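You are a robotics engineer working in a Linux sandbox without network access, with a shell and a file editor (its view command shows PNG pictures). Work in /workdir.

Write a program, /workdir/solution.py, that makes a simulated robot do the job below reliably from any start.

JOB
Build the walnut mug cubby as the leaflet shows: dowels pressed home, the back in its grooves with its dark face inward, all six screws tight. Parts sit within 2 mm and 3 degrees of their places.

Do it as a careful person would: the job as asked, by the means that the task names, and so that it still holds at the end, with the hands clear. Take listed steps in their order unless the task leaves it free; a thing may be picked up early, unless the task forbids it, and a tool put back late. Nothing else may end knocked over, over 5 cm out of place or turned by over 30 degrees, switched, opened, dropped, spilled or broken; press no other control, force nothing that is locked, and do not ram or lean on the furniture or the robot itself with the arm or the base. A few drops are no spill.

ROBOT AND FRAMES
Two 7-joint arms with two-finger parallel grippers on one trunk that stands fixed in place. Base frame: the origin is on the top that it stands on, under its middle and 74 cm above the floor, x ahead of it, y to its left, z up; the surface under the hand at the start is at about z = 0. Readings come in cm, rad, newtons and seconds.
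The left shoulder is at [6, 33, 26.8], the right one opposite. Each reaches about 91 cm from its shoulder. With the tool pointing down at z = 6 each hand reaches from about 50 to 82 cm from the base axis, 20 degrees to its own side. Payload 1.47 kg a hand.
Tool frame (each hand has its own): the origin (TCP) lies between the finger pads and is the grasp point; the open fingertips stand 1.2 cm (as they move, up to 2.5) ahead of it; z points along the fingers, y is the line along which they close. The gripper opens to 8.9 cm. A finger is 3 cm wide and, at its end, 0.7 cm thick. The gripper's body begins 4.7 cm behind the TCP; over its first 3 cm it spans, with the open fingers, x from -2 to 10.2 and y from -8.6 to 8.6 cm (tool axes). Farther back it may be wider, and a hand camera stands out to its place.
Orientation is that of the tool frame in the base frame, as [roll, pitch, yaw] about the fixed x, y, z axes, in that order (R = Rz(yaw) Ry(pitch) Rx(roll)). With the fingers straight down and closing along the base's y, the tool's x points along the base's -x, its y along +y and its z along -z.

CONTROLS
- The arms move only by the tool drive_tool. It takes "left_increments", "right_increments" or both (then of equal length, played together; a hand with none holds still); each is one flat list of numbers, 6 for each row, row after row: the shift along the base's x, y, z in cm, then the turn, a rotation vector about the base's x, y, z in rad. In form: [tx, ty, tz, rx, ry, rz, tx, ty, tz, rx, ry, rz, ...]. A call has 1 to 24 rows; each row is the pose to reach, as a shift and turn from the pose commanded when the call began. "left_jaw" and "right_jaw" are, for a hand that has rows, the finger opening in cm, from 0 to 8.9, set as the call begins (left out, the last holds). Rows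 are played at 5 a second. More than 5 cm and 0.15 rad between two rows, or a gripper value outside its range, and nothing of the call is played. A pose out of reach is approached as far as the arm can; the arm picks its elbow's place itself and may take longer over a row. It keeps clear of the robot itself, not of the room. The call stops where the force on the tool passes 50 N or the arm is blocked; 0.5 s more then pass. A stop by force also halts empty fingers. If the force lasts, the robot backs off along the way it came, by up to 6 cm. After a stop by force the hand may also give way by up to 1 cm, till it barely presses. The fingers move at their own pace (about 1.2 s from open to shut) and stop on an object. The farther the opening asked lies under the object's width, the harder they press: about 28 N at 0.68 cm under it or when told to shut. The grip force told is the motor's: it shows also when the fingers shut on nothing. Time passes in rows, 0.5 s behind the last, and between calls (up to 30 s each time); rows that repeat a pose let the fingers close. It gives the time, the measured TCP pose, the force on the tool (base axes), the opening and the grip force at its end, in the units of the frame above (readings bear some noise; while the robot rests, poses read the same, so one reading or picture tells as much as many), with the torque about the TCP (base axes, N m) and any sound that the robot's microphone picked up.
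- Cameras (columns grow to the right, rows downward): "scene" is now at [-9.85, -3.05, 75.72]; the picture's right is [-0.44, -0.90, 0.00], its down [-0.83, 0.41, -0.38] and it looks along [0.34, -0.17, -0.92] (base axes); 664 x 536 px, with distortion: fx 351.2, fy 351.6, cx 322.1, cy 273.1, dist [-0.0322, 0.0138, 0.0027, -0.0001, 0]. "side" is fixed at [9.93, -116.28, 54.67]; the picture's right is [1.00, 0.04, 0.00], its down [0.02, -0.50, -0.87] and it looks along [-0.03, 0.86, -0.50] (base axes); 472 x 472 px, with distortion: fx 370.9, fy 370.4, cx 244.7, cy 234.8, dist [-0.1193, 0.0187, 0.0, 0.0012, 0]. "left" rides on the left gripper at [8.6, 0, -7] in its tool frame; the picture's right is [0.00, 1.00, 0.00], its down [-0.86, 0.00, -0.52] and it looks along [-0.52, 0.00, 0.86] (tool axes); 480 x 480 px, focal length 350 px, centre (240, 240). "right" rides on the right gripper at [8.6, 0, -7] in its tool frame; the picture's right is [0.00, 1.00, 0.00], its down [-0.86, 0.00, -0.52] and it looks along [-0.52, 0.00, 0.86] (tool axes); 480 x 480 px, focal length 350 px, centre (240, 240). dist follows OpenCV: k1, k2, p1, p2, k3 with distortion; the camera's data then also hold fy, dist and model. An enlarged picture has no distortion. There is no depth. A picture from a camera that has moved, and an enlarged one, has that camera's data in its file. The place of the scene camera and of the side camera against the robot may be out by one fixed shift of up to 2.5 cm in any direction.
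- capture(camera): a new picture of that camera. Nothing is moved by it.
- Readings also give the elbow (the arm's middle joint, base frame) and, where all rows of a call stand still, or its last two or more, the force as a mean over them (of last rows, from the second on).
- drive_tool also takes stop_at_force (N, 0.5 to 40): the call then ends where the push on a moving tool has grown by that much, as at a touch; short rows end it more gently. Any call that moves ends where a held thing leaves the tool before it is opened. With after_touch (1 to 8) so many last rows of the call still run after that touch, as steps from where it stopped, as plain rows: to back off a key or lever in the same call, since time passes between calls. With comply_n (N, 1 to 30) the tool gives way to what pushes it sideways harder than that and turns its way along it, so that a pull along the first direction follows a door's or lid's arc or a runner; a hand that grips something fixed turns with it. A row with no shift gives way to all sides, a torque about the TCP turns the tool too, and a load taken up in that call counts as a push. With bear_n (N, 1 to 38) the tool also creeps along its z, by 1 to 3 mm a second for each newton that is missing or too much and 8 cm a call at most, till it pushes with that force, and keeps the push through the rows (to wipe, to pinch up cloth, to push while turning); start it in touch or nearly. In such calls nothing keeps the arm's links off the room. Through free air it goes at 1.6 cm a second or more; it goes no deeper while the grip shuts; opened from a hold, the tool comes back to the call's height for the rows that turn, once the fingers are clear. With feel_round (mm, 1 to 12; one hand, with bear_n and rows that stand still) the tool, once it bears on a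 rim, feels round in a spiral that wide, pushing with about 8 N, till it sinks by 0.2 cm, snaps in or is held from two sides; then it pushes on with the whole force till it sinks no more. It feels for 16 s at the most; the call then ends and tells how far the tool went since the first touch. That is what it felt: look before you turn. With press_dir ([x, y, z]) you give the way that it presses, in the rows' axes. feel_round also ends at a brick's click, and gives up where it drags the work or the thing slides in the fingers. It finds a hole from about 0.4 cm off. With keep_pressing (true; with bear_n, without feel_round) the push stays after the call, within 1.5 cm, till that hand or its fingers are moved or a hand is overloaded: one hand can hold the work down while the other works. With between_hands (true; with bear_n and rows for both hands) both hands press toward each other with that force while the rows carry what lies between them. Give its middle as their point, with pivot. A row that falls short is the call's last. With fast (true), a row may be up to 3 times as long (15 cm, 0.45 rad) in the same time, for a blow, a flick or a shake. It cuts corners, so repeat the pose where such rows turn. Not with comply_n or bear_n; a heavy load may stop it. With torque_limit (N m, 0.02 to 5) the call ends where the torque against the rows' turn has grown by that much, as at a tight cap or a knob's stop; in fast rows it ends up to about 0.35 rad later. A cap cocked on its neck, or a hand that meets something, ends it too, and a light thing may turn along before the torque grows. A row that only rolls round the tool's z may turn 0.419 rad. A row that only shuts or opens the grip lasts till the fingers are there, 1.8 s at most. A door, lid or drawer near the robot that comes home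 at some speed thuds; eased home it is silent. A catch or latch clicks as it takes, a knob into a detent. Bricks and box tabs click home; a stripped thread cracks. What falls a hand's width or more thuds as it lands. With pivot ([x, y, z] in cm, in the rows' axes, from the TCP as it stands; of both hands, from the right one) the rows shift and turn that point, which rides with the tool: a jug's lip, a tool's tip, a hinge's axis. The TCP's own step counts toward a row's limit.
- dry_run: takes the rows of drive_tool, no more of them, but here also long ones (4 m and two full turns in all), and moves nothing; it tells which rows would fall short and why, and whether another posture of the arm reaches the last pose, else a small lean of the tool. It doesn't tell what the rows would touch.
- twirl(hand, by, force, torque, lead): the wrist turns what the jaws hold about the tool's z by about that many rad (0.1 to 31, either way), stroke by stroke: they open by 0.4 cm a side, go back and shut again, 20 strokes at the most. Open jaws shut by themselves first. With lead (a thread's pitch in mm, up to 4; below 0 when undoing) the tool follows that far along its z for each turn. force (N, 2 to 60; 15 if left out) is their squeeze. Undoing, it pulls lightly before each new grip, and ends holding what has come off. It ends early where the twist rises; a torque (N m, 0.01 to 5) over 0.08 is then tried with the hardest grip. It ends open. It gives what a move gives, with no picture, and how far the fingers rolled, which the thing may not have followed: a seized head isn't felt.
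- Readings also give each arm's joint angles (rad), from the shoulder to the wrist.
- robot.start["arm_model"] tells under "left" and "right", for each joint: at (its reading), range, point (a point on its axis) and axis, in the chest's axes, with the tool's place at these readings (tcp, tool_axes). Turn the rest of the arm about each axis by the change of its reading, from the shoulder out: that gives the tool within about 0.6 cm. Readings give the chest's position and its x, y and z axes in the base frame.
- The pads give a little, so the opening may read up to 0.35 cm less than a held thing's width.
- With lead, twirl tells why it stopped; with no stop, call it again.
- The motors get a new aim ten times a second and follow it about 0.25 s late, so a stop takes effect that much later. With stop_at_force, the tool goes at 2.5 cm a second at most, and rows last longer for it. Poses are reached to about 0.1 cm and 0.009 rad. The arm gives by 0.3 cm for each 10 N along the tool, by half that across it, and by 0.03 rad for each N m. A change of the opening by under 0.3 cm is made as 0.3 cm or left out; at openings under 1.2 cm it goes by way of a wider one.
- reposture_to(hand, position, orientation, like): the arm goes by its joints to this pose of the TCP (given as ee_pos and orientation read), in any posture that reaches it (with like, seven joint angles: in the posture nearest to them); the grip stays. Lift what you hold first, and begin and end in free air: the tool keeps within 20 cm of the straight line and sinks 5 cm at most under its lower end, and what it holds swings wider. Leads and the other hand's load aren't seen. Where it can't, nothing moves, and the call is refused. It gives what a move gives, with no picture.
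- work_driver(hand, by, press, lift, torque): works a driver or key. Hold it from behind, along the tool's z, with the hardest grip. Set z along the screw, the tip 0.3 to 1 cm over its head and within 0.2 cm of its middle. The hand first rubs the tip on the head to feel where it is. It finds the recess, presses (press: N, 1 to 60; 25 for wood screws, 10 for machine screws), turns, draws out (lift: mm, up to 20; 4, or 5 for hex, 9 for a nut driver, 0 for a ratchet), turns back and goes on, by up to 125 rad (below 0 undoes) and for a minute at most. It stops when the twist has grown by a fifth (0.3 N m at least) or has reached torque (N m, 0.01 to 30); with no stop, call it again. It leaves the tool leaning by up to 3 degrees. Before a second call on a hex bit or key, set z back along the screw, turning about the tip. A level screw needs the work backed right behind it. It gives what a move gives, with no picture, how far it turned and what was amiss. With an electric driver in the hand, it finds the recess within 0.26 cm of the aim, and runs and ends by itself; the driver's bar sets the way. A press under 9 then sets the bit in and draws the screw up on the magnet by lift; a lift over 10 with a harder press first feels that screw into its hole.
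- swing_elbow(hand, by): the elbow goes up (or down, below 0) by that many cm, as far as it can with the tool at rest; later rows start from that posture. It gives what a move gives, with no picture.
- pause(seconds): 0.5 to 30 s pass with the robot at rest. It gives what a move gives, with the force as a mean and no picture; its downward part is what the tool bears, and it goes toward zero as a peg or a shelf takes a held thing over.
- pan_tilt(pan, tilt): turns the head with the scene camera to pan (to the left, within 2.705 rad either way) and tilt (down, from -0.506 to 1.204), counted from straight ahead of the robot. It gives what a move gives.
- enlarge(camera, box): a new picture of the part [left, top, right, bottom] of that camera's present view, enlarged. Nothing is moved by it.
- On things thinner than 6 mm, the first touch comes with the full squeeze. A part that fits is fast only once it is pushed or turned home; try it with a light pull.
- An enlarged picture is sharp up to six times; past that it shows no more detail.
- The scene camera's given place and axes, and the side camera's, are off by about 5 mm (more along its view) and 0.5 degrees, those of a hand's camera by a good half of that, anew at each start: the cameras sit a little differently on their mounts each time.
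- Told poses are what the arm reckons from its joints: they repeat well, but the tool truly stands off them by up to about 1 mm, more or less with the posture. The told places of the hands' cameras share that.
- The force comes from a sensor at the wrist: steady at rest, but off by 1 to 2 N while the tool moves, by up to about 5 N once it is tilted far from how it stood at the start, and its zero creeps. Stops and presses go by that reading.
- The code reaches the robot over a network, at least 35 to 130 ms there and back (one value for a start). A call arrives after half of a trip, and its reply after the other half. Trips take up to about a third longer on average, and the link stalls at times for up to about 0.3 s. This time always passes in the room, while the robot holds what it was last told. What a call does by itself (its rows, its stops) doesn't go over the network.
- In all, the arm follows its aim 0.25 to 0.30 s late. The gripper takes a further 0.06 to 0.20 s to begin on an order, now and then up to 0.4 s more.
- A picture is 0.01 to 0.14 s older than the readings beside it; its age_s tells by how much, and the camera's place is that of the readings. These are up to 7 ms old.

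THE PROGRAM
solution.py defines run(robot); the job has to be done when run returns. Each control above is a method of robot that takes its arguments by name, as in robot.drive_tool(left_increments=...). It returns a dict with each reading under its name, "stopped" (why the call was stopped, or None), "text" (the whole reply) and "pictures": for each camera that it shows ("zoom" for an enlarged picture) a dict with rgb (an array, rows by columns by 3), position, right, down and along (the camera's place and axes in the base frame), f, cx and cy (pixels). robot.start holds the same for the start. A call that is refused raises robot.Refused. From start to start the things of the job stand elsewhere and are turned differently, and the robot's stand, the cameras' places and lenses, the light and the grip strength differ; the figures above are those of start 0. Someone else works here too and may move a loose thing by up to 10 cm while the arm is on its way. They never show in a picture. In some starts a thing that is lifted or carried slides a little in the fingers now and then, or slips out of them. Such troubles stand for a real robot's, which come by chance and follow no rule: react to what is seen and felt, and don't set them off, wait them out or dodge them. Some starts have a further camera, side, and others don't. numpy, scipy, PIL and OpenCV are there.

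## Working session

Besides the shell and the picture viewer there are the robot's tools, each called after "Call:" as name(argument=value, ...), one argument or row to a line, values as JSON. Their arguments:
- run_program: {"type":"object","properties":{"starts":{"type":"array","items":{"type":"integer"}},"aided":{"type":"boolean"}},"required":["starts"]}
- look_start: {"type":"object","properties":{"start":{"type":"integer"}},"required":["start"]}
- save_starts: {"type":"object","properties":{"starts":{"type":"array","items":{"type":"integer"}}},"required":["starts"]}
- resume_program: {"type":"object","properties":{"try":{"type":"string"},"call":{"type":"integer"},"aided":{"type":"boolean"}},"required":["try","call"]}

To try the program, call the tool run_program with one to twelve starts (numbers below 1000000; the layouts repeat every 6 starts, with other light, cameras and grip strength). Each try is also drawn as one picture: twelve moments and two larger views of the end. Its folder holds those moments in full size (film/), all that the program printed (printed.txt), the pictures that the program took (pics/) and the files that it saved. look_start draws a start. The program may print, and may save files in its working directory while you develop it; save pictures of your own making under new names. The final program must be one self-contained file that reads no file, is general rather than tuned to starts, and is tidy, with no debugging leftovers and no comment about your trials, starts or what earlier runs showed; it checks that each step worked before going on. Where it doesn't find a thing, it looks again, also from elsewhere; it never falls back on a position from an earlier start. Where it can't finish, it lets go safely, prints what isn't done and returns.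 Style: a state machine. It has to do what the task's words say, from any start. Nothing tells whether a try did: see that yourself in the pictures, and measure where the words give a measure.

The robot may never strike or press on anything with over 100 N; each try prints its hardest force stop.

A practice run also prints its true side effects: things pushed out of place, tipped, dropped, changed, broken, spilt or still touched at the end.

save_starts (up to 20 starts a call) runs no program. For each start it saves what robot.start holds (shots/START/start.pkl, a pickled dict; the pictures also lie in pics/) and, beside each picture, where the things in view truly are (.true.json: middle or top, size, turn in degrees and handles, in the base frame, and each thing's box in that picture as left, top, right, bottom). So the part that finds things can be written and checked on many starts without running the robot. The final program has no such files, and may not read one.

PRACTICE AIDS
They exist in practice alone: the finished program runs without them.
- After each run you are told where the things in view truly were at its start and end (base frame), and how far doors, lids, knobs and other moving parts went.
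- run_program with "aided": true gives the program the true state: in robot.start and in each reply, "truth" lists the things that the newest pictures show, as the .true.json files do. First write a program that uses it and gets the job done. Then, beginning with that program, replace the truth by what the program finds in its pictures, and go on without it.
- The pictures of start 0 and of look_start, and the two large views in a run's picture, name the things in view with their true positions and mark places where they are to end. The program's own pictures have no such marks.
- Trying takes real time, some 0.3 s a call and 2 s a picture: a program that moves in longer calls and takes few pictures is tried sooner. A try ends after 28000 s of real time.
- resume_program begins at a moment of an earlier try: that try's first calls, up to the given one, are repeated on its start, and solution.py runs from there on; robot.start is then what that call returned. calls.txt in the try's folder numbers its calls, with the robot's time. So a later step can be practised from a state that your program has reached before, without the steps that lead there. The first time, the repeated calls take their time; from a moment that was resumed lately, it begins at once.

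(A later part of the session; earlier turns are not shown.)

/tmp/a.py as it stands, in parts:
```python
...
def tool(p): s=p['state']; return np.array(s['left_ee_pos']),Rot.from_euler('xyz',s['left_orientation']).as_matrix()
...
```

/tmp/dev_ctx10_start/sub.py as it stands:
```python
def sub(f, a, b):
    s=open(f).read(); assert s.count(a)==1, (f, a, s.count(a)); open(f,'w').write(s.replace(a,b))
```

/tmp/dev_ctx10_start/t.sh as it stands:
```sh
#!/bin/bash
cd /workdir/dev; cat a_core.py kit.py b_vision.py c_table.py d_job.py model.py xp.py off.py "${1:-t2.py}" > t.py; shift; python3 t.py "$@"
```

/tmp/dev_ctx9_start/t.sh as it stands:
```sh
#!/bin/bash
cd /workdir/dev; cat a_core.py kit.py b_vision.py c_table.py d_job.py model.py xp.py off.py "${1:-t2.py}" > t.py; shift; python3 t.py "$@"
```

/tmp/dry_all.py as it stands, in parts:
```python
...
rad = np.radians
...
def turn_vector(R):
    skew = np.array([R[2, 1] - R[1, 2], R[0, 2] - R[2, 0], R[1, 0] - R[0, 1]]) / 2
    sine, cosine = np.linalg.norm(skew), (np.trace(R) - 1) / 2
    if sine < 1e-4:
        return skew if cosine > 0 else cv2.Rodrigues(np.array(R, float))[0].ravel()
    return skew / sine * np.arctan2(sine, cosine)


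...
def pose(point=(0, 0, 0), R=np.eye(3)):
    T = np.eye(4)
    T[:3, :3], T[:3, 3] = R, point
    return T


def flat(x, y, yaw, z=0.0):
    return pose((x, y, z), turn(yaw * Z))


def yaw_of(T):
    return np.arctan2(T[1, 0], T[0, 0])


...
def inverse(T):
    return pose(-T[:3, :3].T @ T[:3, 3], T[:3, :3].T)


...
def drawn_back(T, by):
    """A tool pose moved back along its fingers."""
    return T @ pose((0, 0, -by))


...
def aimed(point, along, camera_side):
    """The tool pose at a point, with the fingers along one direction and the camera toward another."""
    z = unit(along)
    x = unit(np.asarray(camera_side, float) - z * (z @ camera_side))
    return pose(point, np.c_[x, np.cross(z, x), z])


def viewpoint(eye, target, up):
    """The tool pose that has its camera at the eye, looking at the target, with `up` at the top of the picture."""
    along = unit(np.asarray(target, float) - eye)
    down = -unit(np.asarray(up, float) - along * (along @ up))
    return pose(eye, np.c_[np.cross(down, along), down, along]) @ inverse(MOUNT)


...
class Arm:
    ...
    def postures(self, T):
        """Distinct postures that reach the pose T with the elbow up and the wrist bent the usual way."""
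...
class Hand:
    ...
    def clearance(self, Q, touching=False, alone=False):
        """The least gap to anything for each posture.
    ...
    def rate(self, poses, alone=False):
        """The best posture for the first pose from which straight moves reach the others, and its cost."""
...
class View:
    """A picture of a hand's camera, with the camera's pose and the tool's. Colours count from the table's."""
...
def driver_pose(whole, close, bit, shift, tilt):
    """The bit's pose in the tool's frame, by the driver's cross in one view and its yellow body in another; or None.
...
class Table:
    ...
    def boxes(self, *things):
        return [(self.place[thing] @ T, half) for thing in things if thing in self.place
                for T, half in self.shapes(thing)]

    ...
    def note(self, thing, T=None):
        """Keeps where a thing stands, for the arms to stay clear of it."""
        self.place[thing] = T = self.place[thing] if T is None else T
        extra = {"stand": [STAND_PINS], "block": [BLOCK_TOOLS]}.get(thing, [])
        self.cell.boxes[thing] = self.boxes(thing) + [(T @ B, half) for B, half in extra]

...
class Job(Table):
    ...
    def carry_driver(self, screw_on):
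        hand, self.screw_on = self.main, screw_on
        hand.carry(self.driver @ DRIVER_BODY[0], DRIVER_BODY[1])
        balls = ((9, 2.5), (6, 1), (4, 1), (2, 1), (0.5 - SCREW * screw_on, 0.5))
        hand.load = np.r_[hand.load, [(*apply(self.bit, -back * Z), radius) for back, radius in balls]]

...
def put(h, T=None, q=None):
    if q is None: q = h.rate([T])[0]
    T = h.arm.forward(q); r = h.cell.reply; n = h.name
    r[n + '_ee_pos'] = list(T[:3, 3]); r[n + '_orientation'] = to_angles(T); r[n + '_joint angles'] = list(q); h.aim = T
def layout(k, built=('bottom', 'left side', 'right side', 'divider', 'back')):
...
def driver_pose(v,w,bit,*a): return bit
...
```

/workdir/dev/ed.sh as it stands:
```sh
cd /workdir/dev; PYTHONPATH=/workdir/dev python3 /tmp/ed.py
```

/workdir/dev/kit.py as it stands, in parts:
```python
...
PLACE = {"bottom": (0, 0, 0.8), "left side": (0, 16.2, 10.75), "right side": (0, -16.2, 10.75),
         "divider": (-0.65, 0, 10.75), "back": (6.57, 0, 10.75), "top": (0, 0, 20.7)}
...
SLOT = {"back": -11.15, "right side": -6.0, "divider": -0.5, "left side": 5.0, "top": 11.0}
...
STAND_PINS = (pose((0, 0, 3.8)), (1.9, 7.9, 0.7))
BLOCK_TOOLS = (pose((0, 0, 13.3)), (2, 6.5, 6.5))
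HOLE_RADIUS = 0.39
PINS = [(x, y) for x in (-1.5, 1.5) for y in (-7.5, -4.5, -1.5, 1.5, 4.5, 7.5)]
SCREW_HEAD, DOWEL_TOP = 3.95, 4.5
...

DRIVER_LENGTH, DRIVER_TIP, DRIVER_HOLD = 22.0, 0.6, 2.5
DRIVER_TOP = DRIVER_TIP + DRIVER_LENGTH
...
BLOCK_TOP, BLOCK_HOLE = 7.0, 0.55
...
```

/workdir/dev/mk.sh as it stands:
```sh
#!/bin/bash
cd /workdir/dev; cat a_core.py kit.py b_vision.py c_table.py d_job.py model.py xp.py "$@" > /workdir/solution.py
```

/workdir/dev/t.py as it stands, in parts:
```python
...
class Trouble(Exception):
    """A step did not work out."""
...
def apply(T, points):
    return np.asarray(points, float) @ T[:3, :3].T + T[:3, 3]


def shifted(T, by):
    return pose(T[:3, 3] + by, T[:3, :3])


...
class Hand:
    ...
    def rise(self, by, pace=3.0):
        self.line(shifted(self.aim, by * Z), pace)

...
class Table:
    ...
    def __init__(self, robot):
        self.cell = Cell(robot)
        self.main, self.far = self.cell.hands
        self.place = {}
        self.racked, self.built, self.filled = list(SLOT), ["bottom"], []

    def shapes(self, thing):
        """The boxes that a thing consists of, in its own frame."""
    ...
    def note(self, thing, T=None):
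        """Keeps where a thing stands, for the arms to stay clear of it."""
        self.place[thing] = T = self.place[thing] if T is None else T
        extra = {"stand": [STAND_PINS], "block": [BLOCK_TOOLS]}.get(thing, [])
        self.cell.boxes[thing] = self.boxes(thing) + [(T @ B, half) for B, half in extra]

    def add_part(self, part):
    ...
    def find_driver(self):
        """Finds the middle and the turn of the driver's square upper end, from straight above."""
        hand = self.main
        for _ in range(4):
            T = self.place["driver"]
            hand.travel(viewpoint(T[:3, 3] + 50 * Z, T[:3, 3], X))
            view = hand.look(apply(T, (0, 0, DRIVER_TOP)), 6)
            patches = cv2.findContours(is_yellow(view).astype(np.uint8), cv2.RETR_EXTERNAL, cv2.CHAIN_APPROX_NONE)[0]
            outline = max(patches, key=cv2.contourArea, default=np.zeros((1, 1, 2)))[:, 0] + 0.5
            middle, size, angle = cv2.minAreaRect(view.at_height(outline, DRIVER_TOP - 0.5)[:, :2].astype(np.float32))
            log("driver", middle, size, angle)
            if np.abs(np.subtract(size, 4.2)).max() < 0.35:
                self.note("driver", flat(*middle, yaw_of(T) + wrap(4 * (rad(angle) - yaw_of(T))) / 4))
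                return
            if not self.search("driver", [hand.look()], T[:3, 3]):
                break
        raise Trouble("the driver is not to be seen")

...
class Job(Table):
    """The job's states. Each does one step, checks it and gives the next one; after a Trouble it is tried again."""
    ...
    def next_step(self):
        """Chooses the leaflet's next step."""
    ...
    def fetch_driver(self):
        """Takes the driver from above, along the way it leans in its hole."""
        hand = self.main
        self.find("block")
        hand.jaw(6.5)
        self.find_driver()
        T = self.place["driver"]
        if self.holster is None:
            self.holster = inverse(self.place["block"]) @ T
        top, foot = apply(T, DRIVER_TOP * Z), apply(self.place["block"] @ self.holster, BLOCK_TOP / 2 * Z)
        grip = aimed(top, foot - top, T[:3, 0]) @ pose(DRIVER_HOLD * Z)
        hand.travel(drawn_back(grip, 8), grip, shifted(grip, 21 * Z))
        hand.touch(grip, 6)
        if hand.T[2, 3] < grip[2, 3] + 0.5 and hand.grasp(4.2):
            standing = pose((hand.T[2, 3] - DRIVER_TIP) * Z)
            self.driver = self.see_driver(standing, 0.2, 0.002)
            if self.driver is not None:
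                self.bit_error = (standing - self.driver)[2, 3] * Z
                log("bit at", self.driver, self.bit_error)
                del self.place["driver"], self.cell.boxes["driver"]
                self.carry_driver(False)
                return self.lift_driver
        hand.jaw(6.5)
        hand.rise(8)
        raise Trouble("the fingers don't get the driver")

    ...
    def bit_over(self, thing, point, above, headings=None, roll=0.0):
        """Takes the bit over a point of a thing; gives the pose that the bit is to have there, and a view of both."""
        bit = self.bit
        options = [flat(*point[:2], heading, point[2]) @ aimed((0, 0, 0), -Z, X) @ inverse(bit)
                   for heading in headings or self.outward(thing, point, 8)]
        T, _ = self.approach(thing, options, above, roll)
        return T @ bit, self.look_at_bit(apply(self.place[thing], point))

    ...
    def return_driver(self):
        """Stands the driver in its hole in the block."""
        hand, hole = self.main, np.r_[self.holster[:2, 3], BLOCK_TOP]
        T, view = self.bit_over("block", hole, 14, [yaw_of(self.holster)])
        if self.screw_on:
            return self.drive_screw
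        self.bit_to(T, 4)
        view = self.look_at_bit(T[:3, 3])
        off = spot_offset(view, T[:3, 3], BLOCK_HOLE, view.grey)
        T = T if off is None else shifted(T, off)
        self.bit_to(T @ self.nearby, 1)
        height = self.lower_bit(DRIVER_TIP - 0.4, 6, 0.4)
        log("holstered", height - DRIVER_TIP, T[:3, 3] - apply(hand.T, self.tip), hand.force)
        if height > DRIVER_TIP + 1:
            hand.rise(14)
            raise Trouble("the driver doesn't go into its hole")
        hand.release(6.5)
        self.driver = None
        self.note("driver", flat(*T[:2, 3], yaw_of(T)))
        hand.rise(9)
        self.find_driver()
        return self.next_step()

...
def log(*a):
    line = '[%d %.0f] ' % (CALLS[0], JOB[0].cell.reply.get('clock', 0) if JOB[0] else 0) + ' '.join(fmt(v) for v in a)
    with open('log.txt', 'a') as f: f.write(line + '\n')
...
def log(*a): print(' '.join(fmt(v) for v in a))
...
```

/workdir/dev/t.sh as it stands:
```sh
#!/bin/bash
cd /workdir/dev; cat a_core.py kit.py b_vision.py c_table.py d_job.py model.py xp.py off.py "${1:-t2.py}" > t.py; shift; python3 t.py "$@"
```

```bash
cd /workdir/runs/082_start134; ls | head; tail -60 calls.txt | cut -c1-200; ls pics | tail -12
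```

```text
calls.txt
film
film.png
pics
printed.txt
solution.py
935 1634.4 s capture
936 1635.7 s pause
937 1635.8 s enlarge
938 1638.3 s pause
939 1638.5 s enlarge
940 1639.6 s drive_tool
941 1640.8 s pause
942 1641.0 s capture
943 1641.9 s drive_tool
944 1643.0 s pause
945 1643.2 s capture
946 1682.3 s work_driver
947 1684.0 s drive_tool
948 1685.2 s pause
949 1685.4 s capture
950 1686.6 s pause
951 1686.7 s enlarge
952 1689.2 s pause
953 1689.3 s enlarge
954 1692.1 s drive_tool
955 1695.6 s drive_tool
956 1698.7 s drive_tool
957 1700.0 s reposture_to
958 1701.6 s drive_tool
959 1702.7 s pause
960 1702.9 s capture
961 1704.4 s pause
962 1704.6 s capture
963 1705.8 s pause
964 1706.0 s enlarge
965 1708.1 s pause
966 1708.3 s enlarge
967 1709.3 s drive_tool
968 1710.4 s pause
969 1710.6 s capture
970 1711.5 s drive_tool
971 1712.6 s pause
972 1712.8 s capture
973 1718.1 s drive_tool
974 1744.3 s work_driver
975 1746.0 s drive_tool
976 1747.1 s pause
977 1747.3 s capture
978 1748.6 s pause
979 1748.7 s enlarge
980 1751.3 s pause
981 1751.4 s enlarge
982 1757.6 s drive_tool
983 1759.1 s reposture_to
984 1761.6 s drive_tool
985 1763.1 s reposture_to
986 1765.8 s drive_tool
987 1768.8 s drive_tool
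988 1770.8 s drive_tool
989 1772.2 s drive_tool
990 1773.5 s drive_tool
991 1777.6 s drive_tool
992 1779.8 s reposture_to
993 1780.9 s drive_tool
994 1781.8 s drive_tool
980_left.json
980_left.png
984_zoom.json
984_zoom.png
989_left.json
989_left.png
991_zoom.json
991_zoom.png
997_left.json
997_left.png
999_left.json
999_left.png
```

View /workdir/runs/082_start134/film.png

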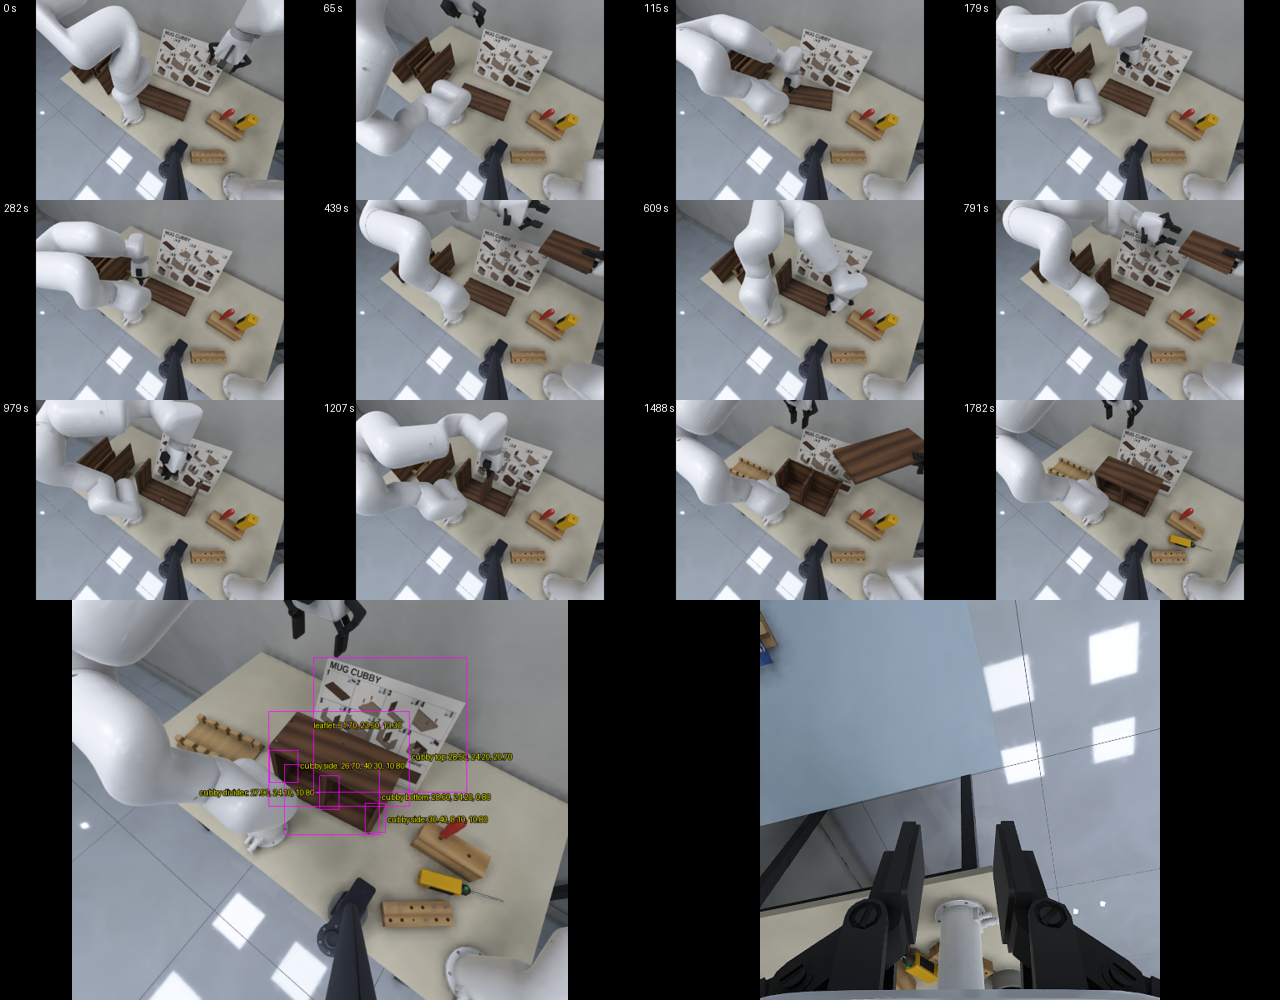

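```bash
cd /workdir/runs/082_start134; ls -t pics | head -0; ls pics | sort -n | tail -32 | tr '\n' ' '; cat pics/$(ls pics | sort -n | tail -1 | sed 's/png/json/'); cd /workdir/dev; cat mont.py | head -30; grep -n "def thaw" -A25 xp.py | head -60
```

```text
1001_zoom.json 1001_zoom.png 1003_zoom.json 1003_zoom.png 1006_left.json 1006_left.png 1009_left.json 1009_left.png 1014_left.json 1014_left.png 1016_zoom.json 1016_zoom.png 1018_zoom.json 1018_zoom.png 1025_left.json 1025_left.png 1027_left.json 1027_left.png 1029_zoom.json 1029_zoom.png 1031_zoom.json 1031_zoom.png 1034_left.json 1034_left.png 1037_left.json 1037_left.png 1042_left.json 1042_left.png 1044_zoom.json 1044_zoom.png 1046_zoom.json 1046_zoom.png {"position": [31.23, 40.62, 53.67], "right": [0.1332, -0.9909, -0.0188], "down": [-0.826, -0.1214, 0.5504], "along": [-0.5477, -0.0578, -0.8347], "f": 1713.3, "cx": 240.0, "cy": 661.2, "age_s": 0.126}import sys
from PIL import Image
cols=int(sys.argv[1]); scale=float(sys.argv[2])
ims=[Image.open(f).convert('RGB') for f in sys.argv[3:]]
ims=[i.resize((int(i.size[0]*scale),int(i.size[1]*scale)),Image.LANCZOS) for i in ims]
W=max(i.size[0] for i in ims);H=max(i.size[1] for i in ims)
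m=Image.new('RGB',(cols*W,((len(ims)+cols-1)//cols)*H))
for k,i in enumerate(ims): m.paste(i,((k%cols)*W,(k//cols)*H))
m.save('/workdir/pics/m.png')
58:def thaw(j, blob):
59-    d = pickle.loads(blob); d['job'].pop('again', 0); j.__dict__.update(d['job']); j.cell.boxes = d['boxes']; j.cell.boxes['wall'] = WALL; CALLS[0] = d['calls']
60-    for h, v in zip(j.cell.hands, d['hands']): h.__dict__.update(v)
61-    j.main, j.far = j.cell.hands if d['main'] == 'left' else j.cell.hands[::-1]
62-    return d
63-def keep(j, name):
64-    log('KEEP', name); open('state_%s.pkl' % name, 'wb').write(freeze(j))
65-RESUME = [None]
66-_init = Job.__init__
67-def _ini(s, robot):
68-    JOB[0] = None; _init(s, Rob(robot)); JOB[0] = s
69-    if RESUME[0]:
70-        blob = open('/workdir/runs/' + RESUME[0][0], 'rb').read(); thaw(s, blob); s.visits.clear(); s.survey = getattr(s, RESUME[0][1])
71-Job.__init__ = _ini
72-_enter = Job.enter
73-T0 = time.time()
74-def _en(s, state):
75-    log('STATE', state.__name__, s.part, s.hole, 'real %d' % (time.time() - T0))
76-    os.makedirs('s', exist_ok=True); open('s/%04d_%s.pkl' % (CALLS[0], state.__name__), 'wb').write(freeze(s))
77-    return _enter(s, state)
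78-Job.enter = _en
```

```bash
cd /workdir/runs/082_start134/pics; python3 /workdir/dev/mont.py 4 0.66 997_left.png 999_left.png 1001_zoom.png 1003_zoom.png 1014_left.png 1016_zoom.png 1027_left.png 1029_zoom.png 1037_left.png 1042_left.png 1044_zoom.png 1046_zoom.png; cat 1042_left.json; ls | sort -n | tail -60 | head -28 | grep png | tr '\n' ' '
```

```text
{"position": [31.23, 40.62, 53.67], "right": [0.1332, -0.9909, -0.0188], "down": [-0.826, -0.1215, 0.5503], "along": [-0.5476, -0.0578, -0.8347], "f": 349.8, "cx": 240.0, "cy": 240.0, "age_s": 0.118}937_left.png 940_left.png 943_left.png 946_left.png 949_left.png 952_left.png 967_left.png 970_left.png 980_left.png 984_zoom.png 989_left.png 991_zoom.png 997_left.png 999_left.png 
```

View /workdir/pics/m.png

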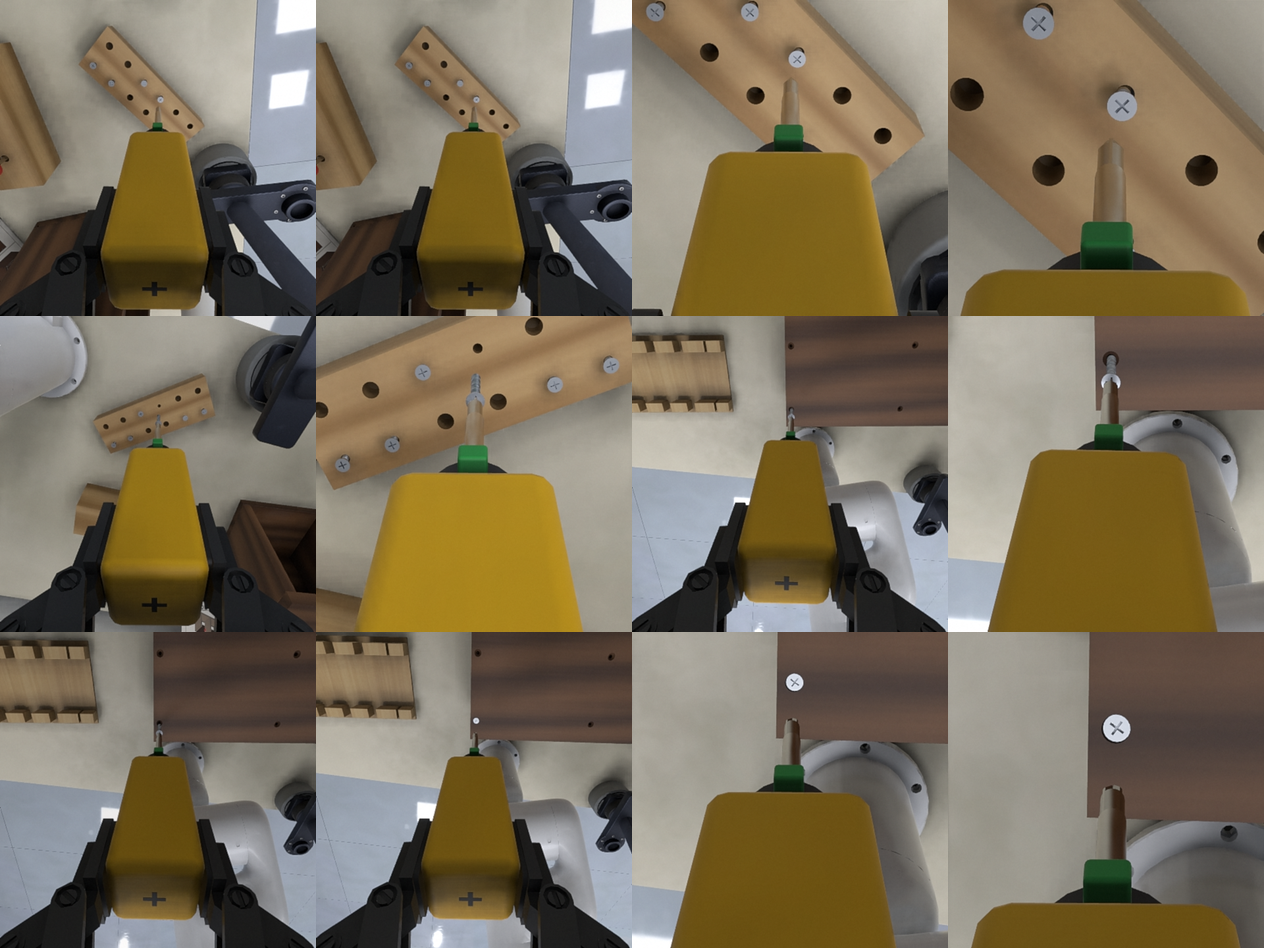

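```bash
cd /workdir/dev; cat > t2.py <<'EOF'
import json
def pv(n, opening=4.1):
    f=glob.glob(f'/workdir/runs/082_start134/pics/{n}_*.png')[0]
    p=json.load(open(f[:-4]+'.json')); p['rgb']=np.array(Image.open(f).convert('RGB'))
    return View(p,np.eye(4),np.array([150,145,125.]),opening)
d=pose((0,0,19.5))
for a,b in ((989,991),(999,1001),(1014,1016),(1027,1029),(1042,1044)):
    d2=driver_pose(pv(a),pv(b),d,0.2 if a==989 else .001,0.002 if a==989 else .03)
    print(a,None if d2 is None else (d2[:3,3].round(2),turn_vector(d2[:3,:3]).round(3)), 'tool yaw',np.degrees(yaw_of(pv(a).tool)), pv(a).tool[:3,3].round(1))
    if d2 is not None: d=d2
pickle.dump(d,open('/tmp/d.pkl','wb'))
for n in (967,970,980,984): print(n,pv(n).tool[:3,3].round(1),np.degrees(yaw_of(pv(n).tool)))
EOF
./t.sh t2.py | grep -v "^mark\|^body"
```

```text
989 (array([-0.6 , -0.06, 19.82]), array([-0., -0.,  0.])) tool yaw -0.29641850848097995 [ 31.1 -19.3  20. ]
999 (array([-0.63, -0.08, 20.21]), array([ 0.001, -0.002, -0.   ])) tool yaw -98.8635994908411 [  8.6 -14.9  27. ]
1014 (array([-0.64, -0.08, 20.19]), array([ 0.001, -0.002, -0.   ])) tool yaw -164.91300283414162 [  8.3 -15.2  30.6]
1027 (array([-0.1 ,  0.09, 21.16]), array([-0.008,  0.025, -0.   ])) tool yaw 6.0051857838730776 [22.2 39.9 48.6]
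1042 (array([-0.13,  0.05, 21.16]), array([-0.006,  0.023,  0.   ])) tool yaw 7.699629673823314 [22.4 39.6 47.1]
967 [40.8 33.7 38.9] 5.569151381849144
970 [27.1 40.  42. ] 96.56927701534428
980 [ 27.9 -15.   47.5] 0.05721197883594292
984 [ 27.9 -19.4  39.6] 0.0761356125553127
```

```bash
cd /workdir/dev; cat > t2.py <<'EOF'
j=layout(2,built=list(PLACE)); h=j.main
j.note('cubby',flat(28.6,24.2,rad(7)))
j.holster=inverse(j.place['block'])@j.place['driver']; print(j.holster.round(2))
del j.place['driver'], j.cell.boxes['driver']
j.cell.reply['left_opening']=4.1
j.park=None
away=np.array((-14,52*j.far.side,40)); put(j.far,aimed(j.far.base+away,-Z,away))
for z in (19.8,20.5,21.2,21.8):
  for err in ((0,0,0),(0,0,.3),(0,0,-.3)):
    j.driver=pickle.load(open('/tmp/d.pkl','rb')); j.driver[2,3]=z; j.bit_error=np.array(err,float); j.carry_driver(False)
    put(h,flat(22.4,39.6,rad(7.7),47.1)@aimed((0,0,0),-Z,X))
    hole=np.r_[j.holster[:2,3],BLOCK_TOP]
    T=j.place['block']@flat(*hole[:2],yaw_of(j.holster),hole[2])@aimed((0,0,0),-Z,X)@inverse(j.bit)
    way=[drawn_back(T,14),T]
    Q=h.arm.postures(way[0])
    print(z,err,T[:3,3].round(1),h.rate(way)[1].round(2),len(Q),h.clearance(Q).round(1), h.clearance(Q,True).round(1))
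EOF
./t.sh t2.py | grep -v "^mark\|^body"
```

```text
[[ 1.   0.   0.   0. ]
 [ 0.   1.   0.  -4.2]
 [ 0.   0.   1.   0. ]
 [ 0.   0.   0.   1. ]]
19.8 (0, 0, 0) [ 31.6 -19.3  26.8] 1.22 3 [1.2 1.2 1.2] [15.1 15.8 13.5]
19.8 (0, 0, 0.3) [ 31.6 -19.3  27.1] 1.22 3 [1.2 1.2 1.2] [15.  15.7 13.5]
19.8 (0, 0, -0.3) [ 31.6 -19.3  26.5] 1.22 3 [1.2 1.2 1.2] [15.2 15.9 13.5]Traceback (most recent call last):
  File "/workdir/dev/t.py", line 2265, in <module>
    print(z,err,T[:3,3].round(1),h.rate(way)[1].round(2),len(Q),h.clearance(Q).round(1), h.clearance(Q,True).round(1))
                                 ^^^^^^^^^^^^^^^^^^^^
AttributeError: 'float' object has no attribute 'round'
```

```bash
cd /workdir/dev; cat hook_rand.py; cat dry.py | head -130; cat > t2.py <<'EOF'
j=layout(2,built=list(PLACE)); h=j.main
for x,y in ((31,-14.3),(31,-19.3),(31,-24.3),(31,-29.3),(36,-19.3),(41,-14.3),(36,-24.3)):
    out=[]
    for z in range(20,48,2):
        Q=h.arm.postures(aimed((x,y,z),-Z,X)); out.append('%d:%s'%(z,'%.2f'%Q[:,3].max() if len(Q) else '-'))
    print(x,y,' '.join(out), 'view', [len(h.arm.postures(viewpoint((x,y,50),(x,y,0),u))) for u in (X,-X,Y,-Y)])
EOF
./t.sh t2.py
```

```text
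SEED=int(os.environ['SEED']); rng=np.random.default_rng(SEED); U=rng.uniform
SH=-60 if K==0 else 0
def rim(h): return np.array([(x,y,1) for x in np.linspace(-h[0],h[0],9) for y in np.linspace(-h[1],h[1],9)])
while True:
    L=dict(rack=(U(19,30),U(64,74)+SH,U(0,20)), stand=(U(5,15),U(-16,1)+SH,U(-42,42)), leaflet=(U(47,59),U(21,39)+SH,U(-17,17)),
           block=(31,rng.choice([-10,-10,-15])+SH,0))
    BOT=flat(U(19,26),U(23,33)+SH,rad(U(-13,13)))
    H=dict(rack=(16,14.5,5),stand=(3,9,5),leaflet=(9.65,21,5),block=(3.5,9.5,5),bot=(7.5,17,5),mast=(7,5,5),l=(6.5,6.5,5),r=(6.5,6.5,5))
    P={k:flat(v[0],v[1],rad(v[2])) for k,v in L.items()}; P.update(bot=BOT,mast=flat(0,0,0),l=flat(6,33,0),r=flat(6,-33,0))
    if all(box_distance(apply(P[a],rim(H[a])),P[b],np.array(H[b])).min()>1.0 for a in P for b in P if a!=b): break
print('layout',{k:np.round(v,1).tolist() for k,v in L.items()},fmt(BOT))
DX,DY,DA=U(-.8,.8),U(-.8,.8),U(-2.5,2.5)
_search=Table.search
def search2(s,thing,views,near=None,within=0):
    if thing=='cubby': s.note('cubby',BOT); return True
    return _search(s,thing,views)
Table.search=search2
_cal=Job.calibrate
def calibrate(s):
    _cal(s); o=rng.permutation(12); s.screws=[PINS[k] for k in o[:6]]; s.dowels=[PINS[k] for k in o[6:]]
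    return s.next_step()
Job.calibrate=calibrate; j.pending=j.calibrate
_cal2=Job.calibrate
def calibrate(s):
    T=s.building_site(); R=np.array([(x, y, 1) for x in np.linspace(-7.5, 7.5, 5) for y in np.linspace(-17, 17, 9)])
    print('SITE',fmt(T),{t:round(min(box_distance(apply(T,R),B,h).min() for B,h in s.boxes(t)),1) for t in ('rack','leaflet','stand','block')})
    if os.environ.get('SITE'): sys.exit()
    return _cal2(s)
Job.calibrate=calibrate; j.pending=j.calibrate
# kinematic dry run of the whole job: ./t.sh dry.py LAYOUT [dx dy dyaw]
K=int(sys.argv[1]); DX,DY,DA=[float(a) for a in sys.argv[2:5]] or (0,0,0)
VERB=os.environ.get('V')
START={0:None}
truth=[t for f in glob.glob(f'/workdir/shots/{K}/pics/*.true.json') for t in __import__('json').load(open(f))['things']]
class Kin(Fake):
    pass
Hand.look=_look; Job.enter=_enter; Job.__init__=_init
j=JOB[0]=Job(Fake(K)); c=j.cell; c.reply=dict(c.reply); c.reply['stopped']=None
STATE=['']; WORST={}
def note_gap(h,q):
    if SWEEP[0]:
        g=h.clearance([q])[0]
        if g<WORST.get(STATE[0],(9,))[0]: WORST[STATE[0]]=(round(g,1),h.name)
SWEEP=[False]; NREP=[0]; ROWS=[0]
def call(name,**a):
    c.reply['stopped']=None; CALLS[0]+=1
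    if name=='reposture_to':
        h=next(h for h in c.hands if h.name==a['hand']); put(h,q=np.array(a['like'])); NREP[0]+=1
    if name=='drive_tool':
        h=next(h for h in c.hands if h.name+'_increments' in a); aim=h.aim; q=h.q
        if h.name+'_jaw' in a: c.reply[h.name+'_opening']=a[h.name+'_jaw']
        for r in np.reshape(a[h.name+'_increments'],(-1,6)):
            Q,ok=h.arm.solve(moved(aim,r),[q],6); q=Q[0]; note_gap(h,q); ROWS[0]+=1
            if not ok[0]: c.reply['stopped']='out of reach'; print('   !! out of reach',STATE[0],h.name,q.round(2)); break
        put(h,q=q); h.aim=aim
    return c.reply
c.call=call
def sweep(s,goal):
    SWEEP[0]=True
    try: return _sw(s,goal)
    finally: SWEEP[0]=False
Hand.sweep=sweep
class V:
    def sees(s,p): return np.ones(len(p),bool)
    def __init__(s,h): s.tool=h.T; s.T=s.told=h.T@MOUNT; s.picture=None; s.grey=None
Hand.look=lambda s,*a,**k: V(s)
Hand.view=lambda s,p: None
def table_colour(v): return np.ones(3)
def grasp(s,w): c.reply[s.name+'_opening']=w; return True
Hand.grasp=grasp
_touch=Hand.touch; SINK=[0]
def touch(s,T,force,pace=.5):
    if STATE[0]=='set_upright' and force==9:
        SINK[0]+=1; T=shifted(T,(1.9 if SINK[0]%2 else 1.7)*Z)
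    if STATE[0]=='seat_back': T=shifted(T,0.7*Z)
    _touch(s,T,force,pace); return STATE[0]=='square_up'
Hand.touch=touch
L=LAY[K]; B0={0:(20,-30,0)}
def search(s,thing,views,near=None,within=0):
    if thing in L: x,y,a=L[thing]; s.note(thing,flat(x,y,rad(a)))
    if thing=='driver': s.note('driver',flat(L['block'][0],L['block'][1]-4.2,0))
    if thing=='cubby':
        t=next(t for t in truth if 'bottom' in t['name']); s.note('cubby',flat(*t['centre'][:2],rad(t['yaw']+90)))
    return True
Table.search=search
SQ=[0]
def track(s,thing,view,*a):
    if STATE[0]=='square_up':
        SQ[0]+=1; site=s.building_site()
        if SQ[0]==2: s.note('cubby',site@flat(0,0,0.15))
        if SQ[0]==3: s.note('cubby',site@flat(0,0,-0.15))
        if SQ[0]>=4: s.note('cubby',site)
    return True
Table.track=track
def calibrate(s):
    hand,T=s.main,s.place['cubby']@flat(DX,DY,rad(DA)); s.note('cubby',T); print('cubby',fmt(T))
    for eye, up in (((0, 0, 36), X), ((13, 0, 30), X), ((3, 17, 30), Y), ((3, -17, 30), -Y)):
        hand.travel(viewpoint(apply(T, eye), apply(T, (0, 0, THICK)), up))
    s.find('stand'); s.screws=[PINS[k] for k in (0,1,5,6,7,11)]; s.dowels=[p for p in PINS if p not in s.screws]
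    return s.next_step()
Job.calibrate=calibrate; j.pending=j.calibrate
def press_home(s,spot,R,force,sway=None):
    hand,home=s.main,pose(spot,R)@pose((0,0,-TIP)); hand.line(shifted(home,2.6*Z)); hand.jaw(0); hand.line(shifted(home,-.9*Z)); hand.line(shifted(home,3.5*Z)); return True
Job.press_home=press_home
def dowel_slide(*a): return 0
Table.locate_in_rack=lambda s,part,view: s.place['rack']@in_rack(part)
Table.measure_held=lambda s,*a: None
Table.measure_over=lambda s,h,*a: inverse(s.place['cubby'])@h.T@h.held[0]
LT=[0]
def laid(s):
    for eyes in ([((22, 10, 45), X)], [((0, 25, 48), Y), ((4, 25, 48), X)]): s.watch(s.main,(0,0,15),eyes)
    LT[0]+=1; return {1:(.3,.3,0),2:(-.3,-.3,0)}.get(LT[0],(0,0,0))
Table.measure_laid_top=laid
def fd(s): T=s.place['driver']; s.main.travel(viewpoint(T[:3, 3] + 50 * Z, T[:3, 3], X))
Table.find_driver=fd
def driver_pose(v,w,bit,*a): return bit
def head_height(*a): return 0
Job.sticks=lambda s,h: True
def spot_offset(*a): return np.zeros(3)
def screw_head(*a): return np.zeros(3)
PICKED=[0]
def hanging_screw(*a): return np.zeros(3) if PICKED[0] else None
def work(s,by,**k):
    h=s.main; z=5.7 if by<2 else TOP-.1; h.line(shifted(h.aim,(z-apply(h.T,s.tip)[2])*Z)); s.worked=h.T; s.stalled=True; PICKED[0]=by<2
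    if by<2:
        gaps=h.clearance(h.q-np.outer([0,.6,1.14],np.eye(7)[6]),True); print('   pick',s.screws[0],h.q.round(2),gaps.round(1)); h.line(h.aim@flat(0,0,1.14))
    h.rise(5)
Job.work_driver=work
if not VERB: log=lambda *a: a[0] in('sweep','TROUBLE','top grip') and print('  ',*[fmt(v) for v in a])
if os.environ.get('HOOK'): exec(open(os.environ['HOOK']).read())
state=j.survey; t0=time.time()
while state:
    state=j.enter(state); STATE[0]=state.__name__; t=time.time()
    if VERB: print(STATE[0],j.part)
    try: nxt=state()
    except Trouble as e: print('  ',j.part,j.hole,end=' '); nxt=j.recover(state,e)
    if time.time()-t>12: print('   slow',STATE[0],j.part,round(time.time()-t))
    state=nxt
print('layout',K,'calls',CALLS[0],'rows',ROWS[0],'repostures',NREP[0],'cpu',round(time.time()-t0),{k:v for k,v in WORST.items() if v[0]<1.0})
31 -14.3 20:1.82 22:1.79 24:1.75 26:1.70 28:1.65 30:1.60 32:1.54 34:1.47 36:1.40 38:1.31 40:1.22 42:1.12 44:0.99 46:0.81 view [4, 0, 0, 3]
31 -19.3 20:1.61 22:1.57 24:1.53 26:1.48 28:1.42 30:1.36 32:1.29 34:1.22 36:1.12 38:1.02 40:0.88 42:0.68 44:- 46:- view [4, 0, 0, 3]
31 -24.3 20:1.35 22:1.31 24:1.25 26:1.19 28:1.12 30:1.04 32:0.94 34:0.82 36:0.61 38:- 40:- 42:- 44:- 46:- view [5, 0, 0, 3]
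31 -29.3 20:0.98 22:0.92 24:0.83 26:0.71 28:- 30:- 32:- 34:- 36:- 38:- 40:- 42:- 44:- 46:- view [4, 0, 0, 4]
36 -19.3 20:1.48 22:1.44 24:1.40 26:1.34 28:1.28 30:1.21 32:1.14 34:1.04 36:0.93 38:0.78 40:- 42:- 44:- 46:- view [4, 0, 0, 3]
41 -14.3 20:1.56 22:1.53 24:1.48 26:1.43 28:1.37 30:1.31 32:1.24 34:1.15 36:1.06 38:0.94 40:0.78 42:- 44:- 46:- view [3, 0, 0, 3]
36 -24.3 20:1.20 22:1.15 24:1.09 26:1.01 28:0.93 30:0.81 32:0.64 34:- 36:- 38:- 40:- 42:- 44:- 46:- view [4, 0, 0, 3]
```

```bash
cd /workdir/dev; cat > /tmp/ed.py <<'EOF'
from sub import sub
sub('kit.py', '''BLOCK_TOOLS = (pose((0, 0, 13.3)), (2, 6.5, 6.5))
''', '''BLOCK_TOOLS = [(pose((0, y, 13.3)), (2, 2.4, 6.5)) for y in (-4.1, 4.1)]
''')
sub('c_table.py', '''        self.racked, self.built, self.filled = list(SLOT), ["bottom"], []
''', '''        self.racked, self.built, self.filled = list(SLOT), ["bottom"], []
        self.sticking_out = {"stand": [STAND_PINS], "block": BLOCK_TOOLS}
''')
sub('c_table.py', '''        extra = {"stand": [STAND_PINS], "block": [BLOCK_TOOLS]}.get(thing, [])
        self.cell.boxes[thing] = self.boxes(thing) + [(T @ B, half) for B, half in extra]
''', '''        self.cell.boxes[thing] = self.boxes(thing) + [(T @ B, half) for B, half in self.sticking_out.get(thing, [])]
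''')
sub('d_job.py', '''            self.holster = inverse(self.place["block"]) @ T
''', '''            self.holster = inverse(self.place["block"]) @ T
            self.sticking_out["block"] = [(B, half) for B, half in BLOCK_TOOLS if B[1, 3] * self.holster[1, 3] < 0]
            self.note("block")
''')
sub('d_job.py', 'grip, shifted(grip, 21 * Z))', 'grip, shifted(grip, DRIVER_LIFT * Z))')
sub('d_job.py', '''        hand = self.main
        for height, pace in ((12, 1.0), (21, 3.0)):
            hand.rise(max(height - apply(hand.T, self.tip)[2], 0), pace)
        return self.next_step()
''', '''        self.main.rise(max(DRIVER_LIFT - apply(self.main.T, self.tip)[2], 0), 1.0)
        return self.next_step()
''')
sub('d_job.py', '''self.bit_over("block", hole, 14, [yaw_of(self.holster)])''', '''self.bit_over("block", hole, HOVER[0], [yaw_of(self.holster)])''')
sub('d_job.py', '''            hand.rise(14)
            raise Trouble("the driver doesn't go into its hole")''', '''            hand.rise(DRIVER_LIFT - height)
            raise Trouble("the driver doesn't go into its hole")''')
sub('kit.py', 'DRIVER_LENGTH, DRIVER_TIP, DRIVER_HOLD = 22.0, 0.6, 2.5', 'DRIVER_LENGTH, DRIVER_TIP, DRIVER_HOLD, DRIVER_LIFT = 22.0, 0.6, 2.5, 12.0')
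EOF
./ed.sh; cat e3.py; cat mk.sh; grep -n "BLOCK_TOOLS" *.py | grep -v "^t.py"
cat > e4.py <<'EOF'
HOVER = [14]
TODO = [5, 8, 14, 5]
def _next(s):
    if s.main.held:
        if STAGE[0] == 0:
            STAGE[0] = 1
            s.bit_over("stand", (*s.screws[0], SCREW_HEAD), 3.5)
        HOVER[0] = TODO[0]; log('HOVER', HOVER[0])
        return s.return_driver
    if STAGE[0]: TODO.pop(0); s.visits.clear()
    STAGE[0] = 0
    return s.fetch_driver if TODO else s.finish
STAGE = [0]
Job.next_step = _next
EOF
./mk.sh e4.py; tail -3 /workdir/solution.py
```

```text
# dev: build on an unusual but allowed site, as another layout might force
_SITE = []
def _site(self):
    if not _SITE:
        rng = np.random.default_rng(int(np.asarray(self.cell.robot.start["pictures"]["left"]["rgb"]).sum()))
        x, y, twist = np.mgrid[25.5:30:0.5, 20:33:0.5, -6:5:2].reshape(3, -1)
        yaw = rad(32.5 - x + 0.5 * np.maximum(y - 26, 0) + twist)
        sites = [flat(*site) for site in np.c_[x, y * self.main.side, yaw * self.main.side]]
        rim = np.mgrid[-7.5:7.5:5j, -17:17:9j, 1:2].reshape(3, -1).T
        rims, holes = (np.array([apply(T, points) for T in sites]) for points in (rim, SCREW_HOLES))
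        gap = np.min([box_distance(rims, *box) for box in self.boxes("rack", "block", "stand", "leaflet")], (0, 2))
        reach = np.linalg.norm((holes - self.main.base)[..., :2], axis=2).min(1)
        far_out = (y >= 28.5) & (twist == 0) & (x >= 27)
        skew = (x <= 27) & (twist <= -4) & (y >= 23) & (y <= 27)
        ok = (gap > 2.5) & (reach > 16) & (far_out if self.main.side < 0 or rng.random() < 0.4 else skew)
        _SITE.append(sites[rng.choice(np.flatnonzero(ok))] if ok.any() else _usual(self))
        print("site", fmt(_SITE[0]))
    return _SITE[0]
_usual = Table.building_site
Table.building_site = _site
#!/bin/bash
cd /workdir/dev; cat a_core.py kit.py b_vision.py c_table.py d_job.py model.py xp.py "$@" > /workdir/solution.py
c_table.py:15:        self.sticking_out = {"stand": [STAND_PINS], "block": BLOCK_TOOLS}
d_job.py:557:            self.sticking_out["block"] = [(B, half) for B, half in BLOCK_TOOLS if B[1, 3] * self.holster[1, 3] < 0]
kit.py:33:BLOCK_TOOLS = [(pose((0, y, 13.3)), (2, 2.4, 6.5)) for y in (-4.1, 4.1)]
    return s.fetch_driver if TODO else s.finish
STAGE = [0]
Job.next_step = _next
```

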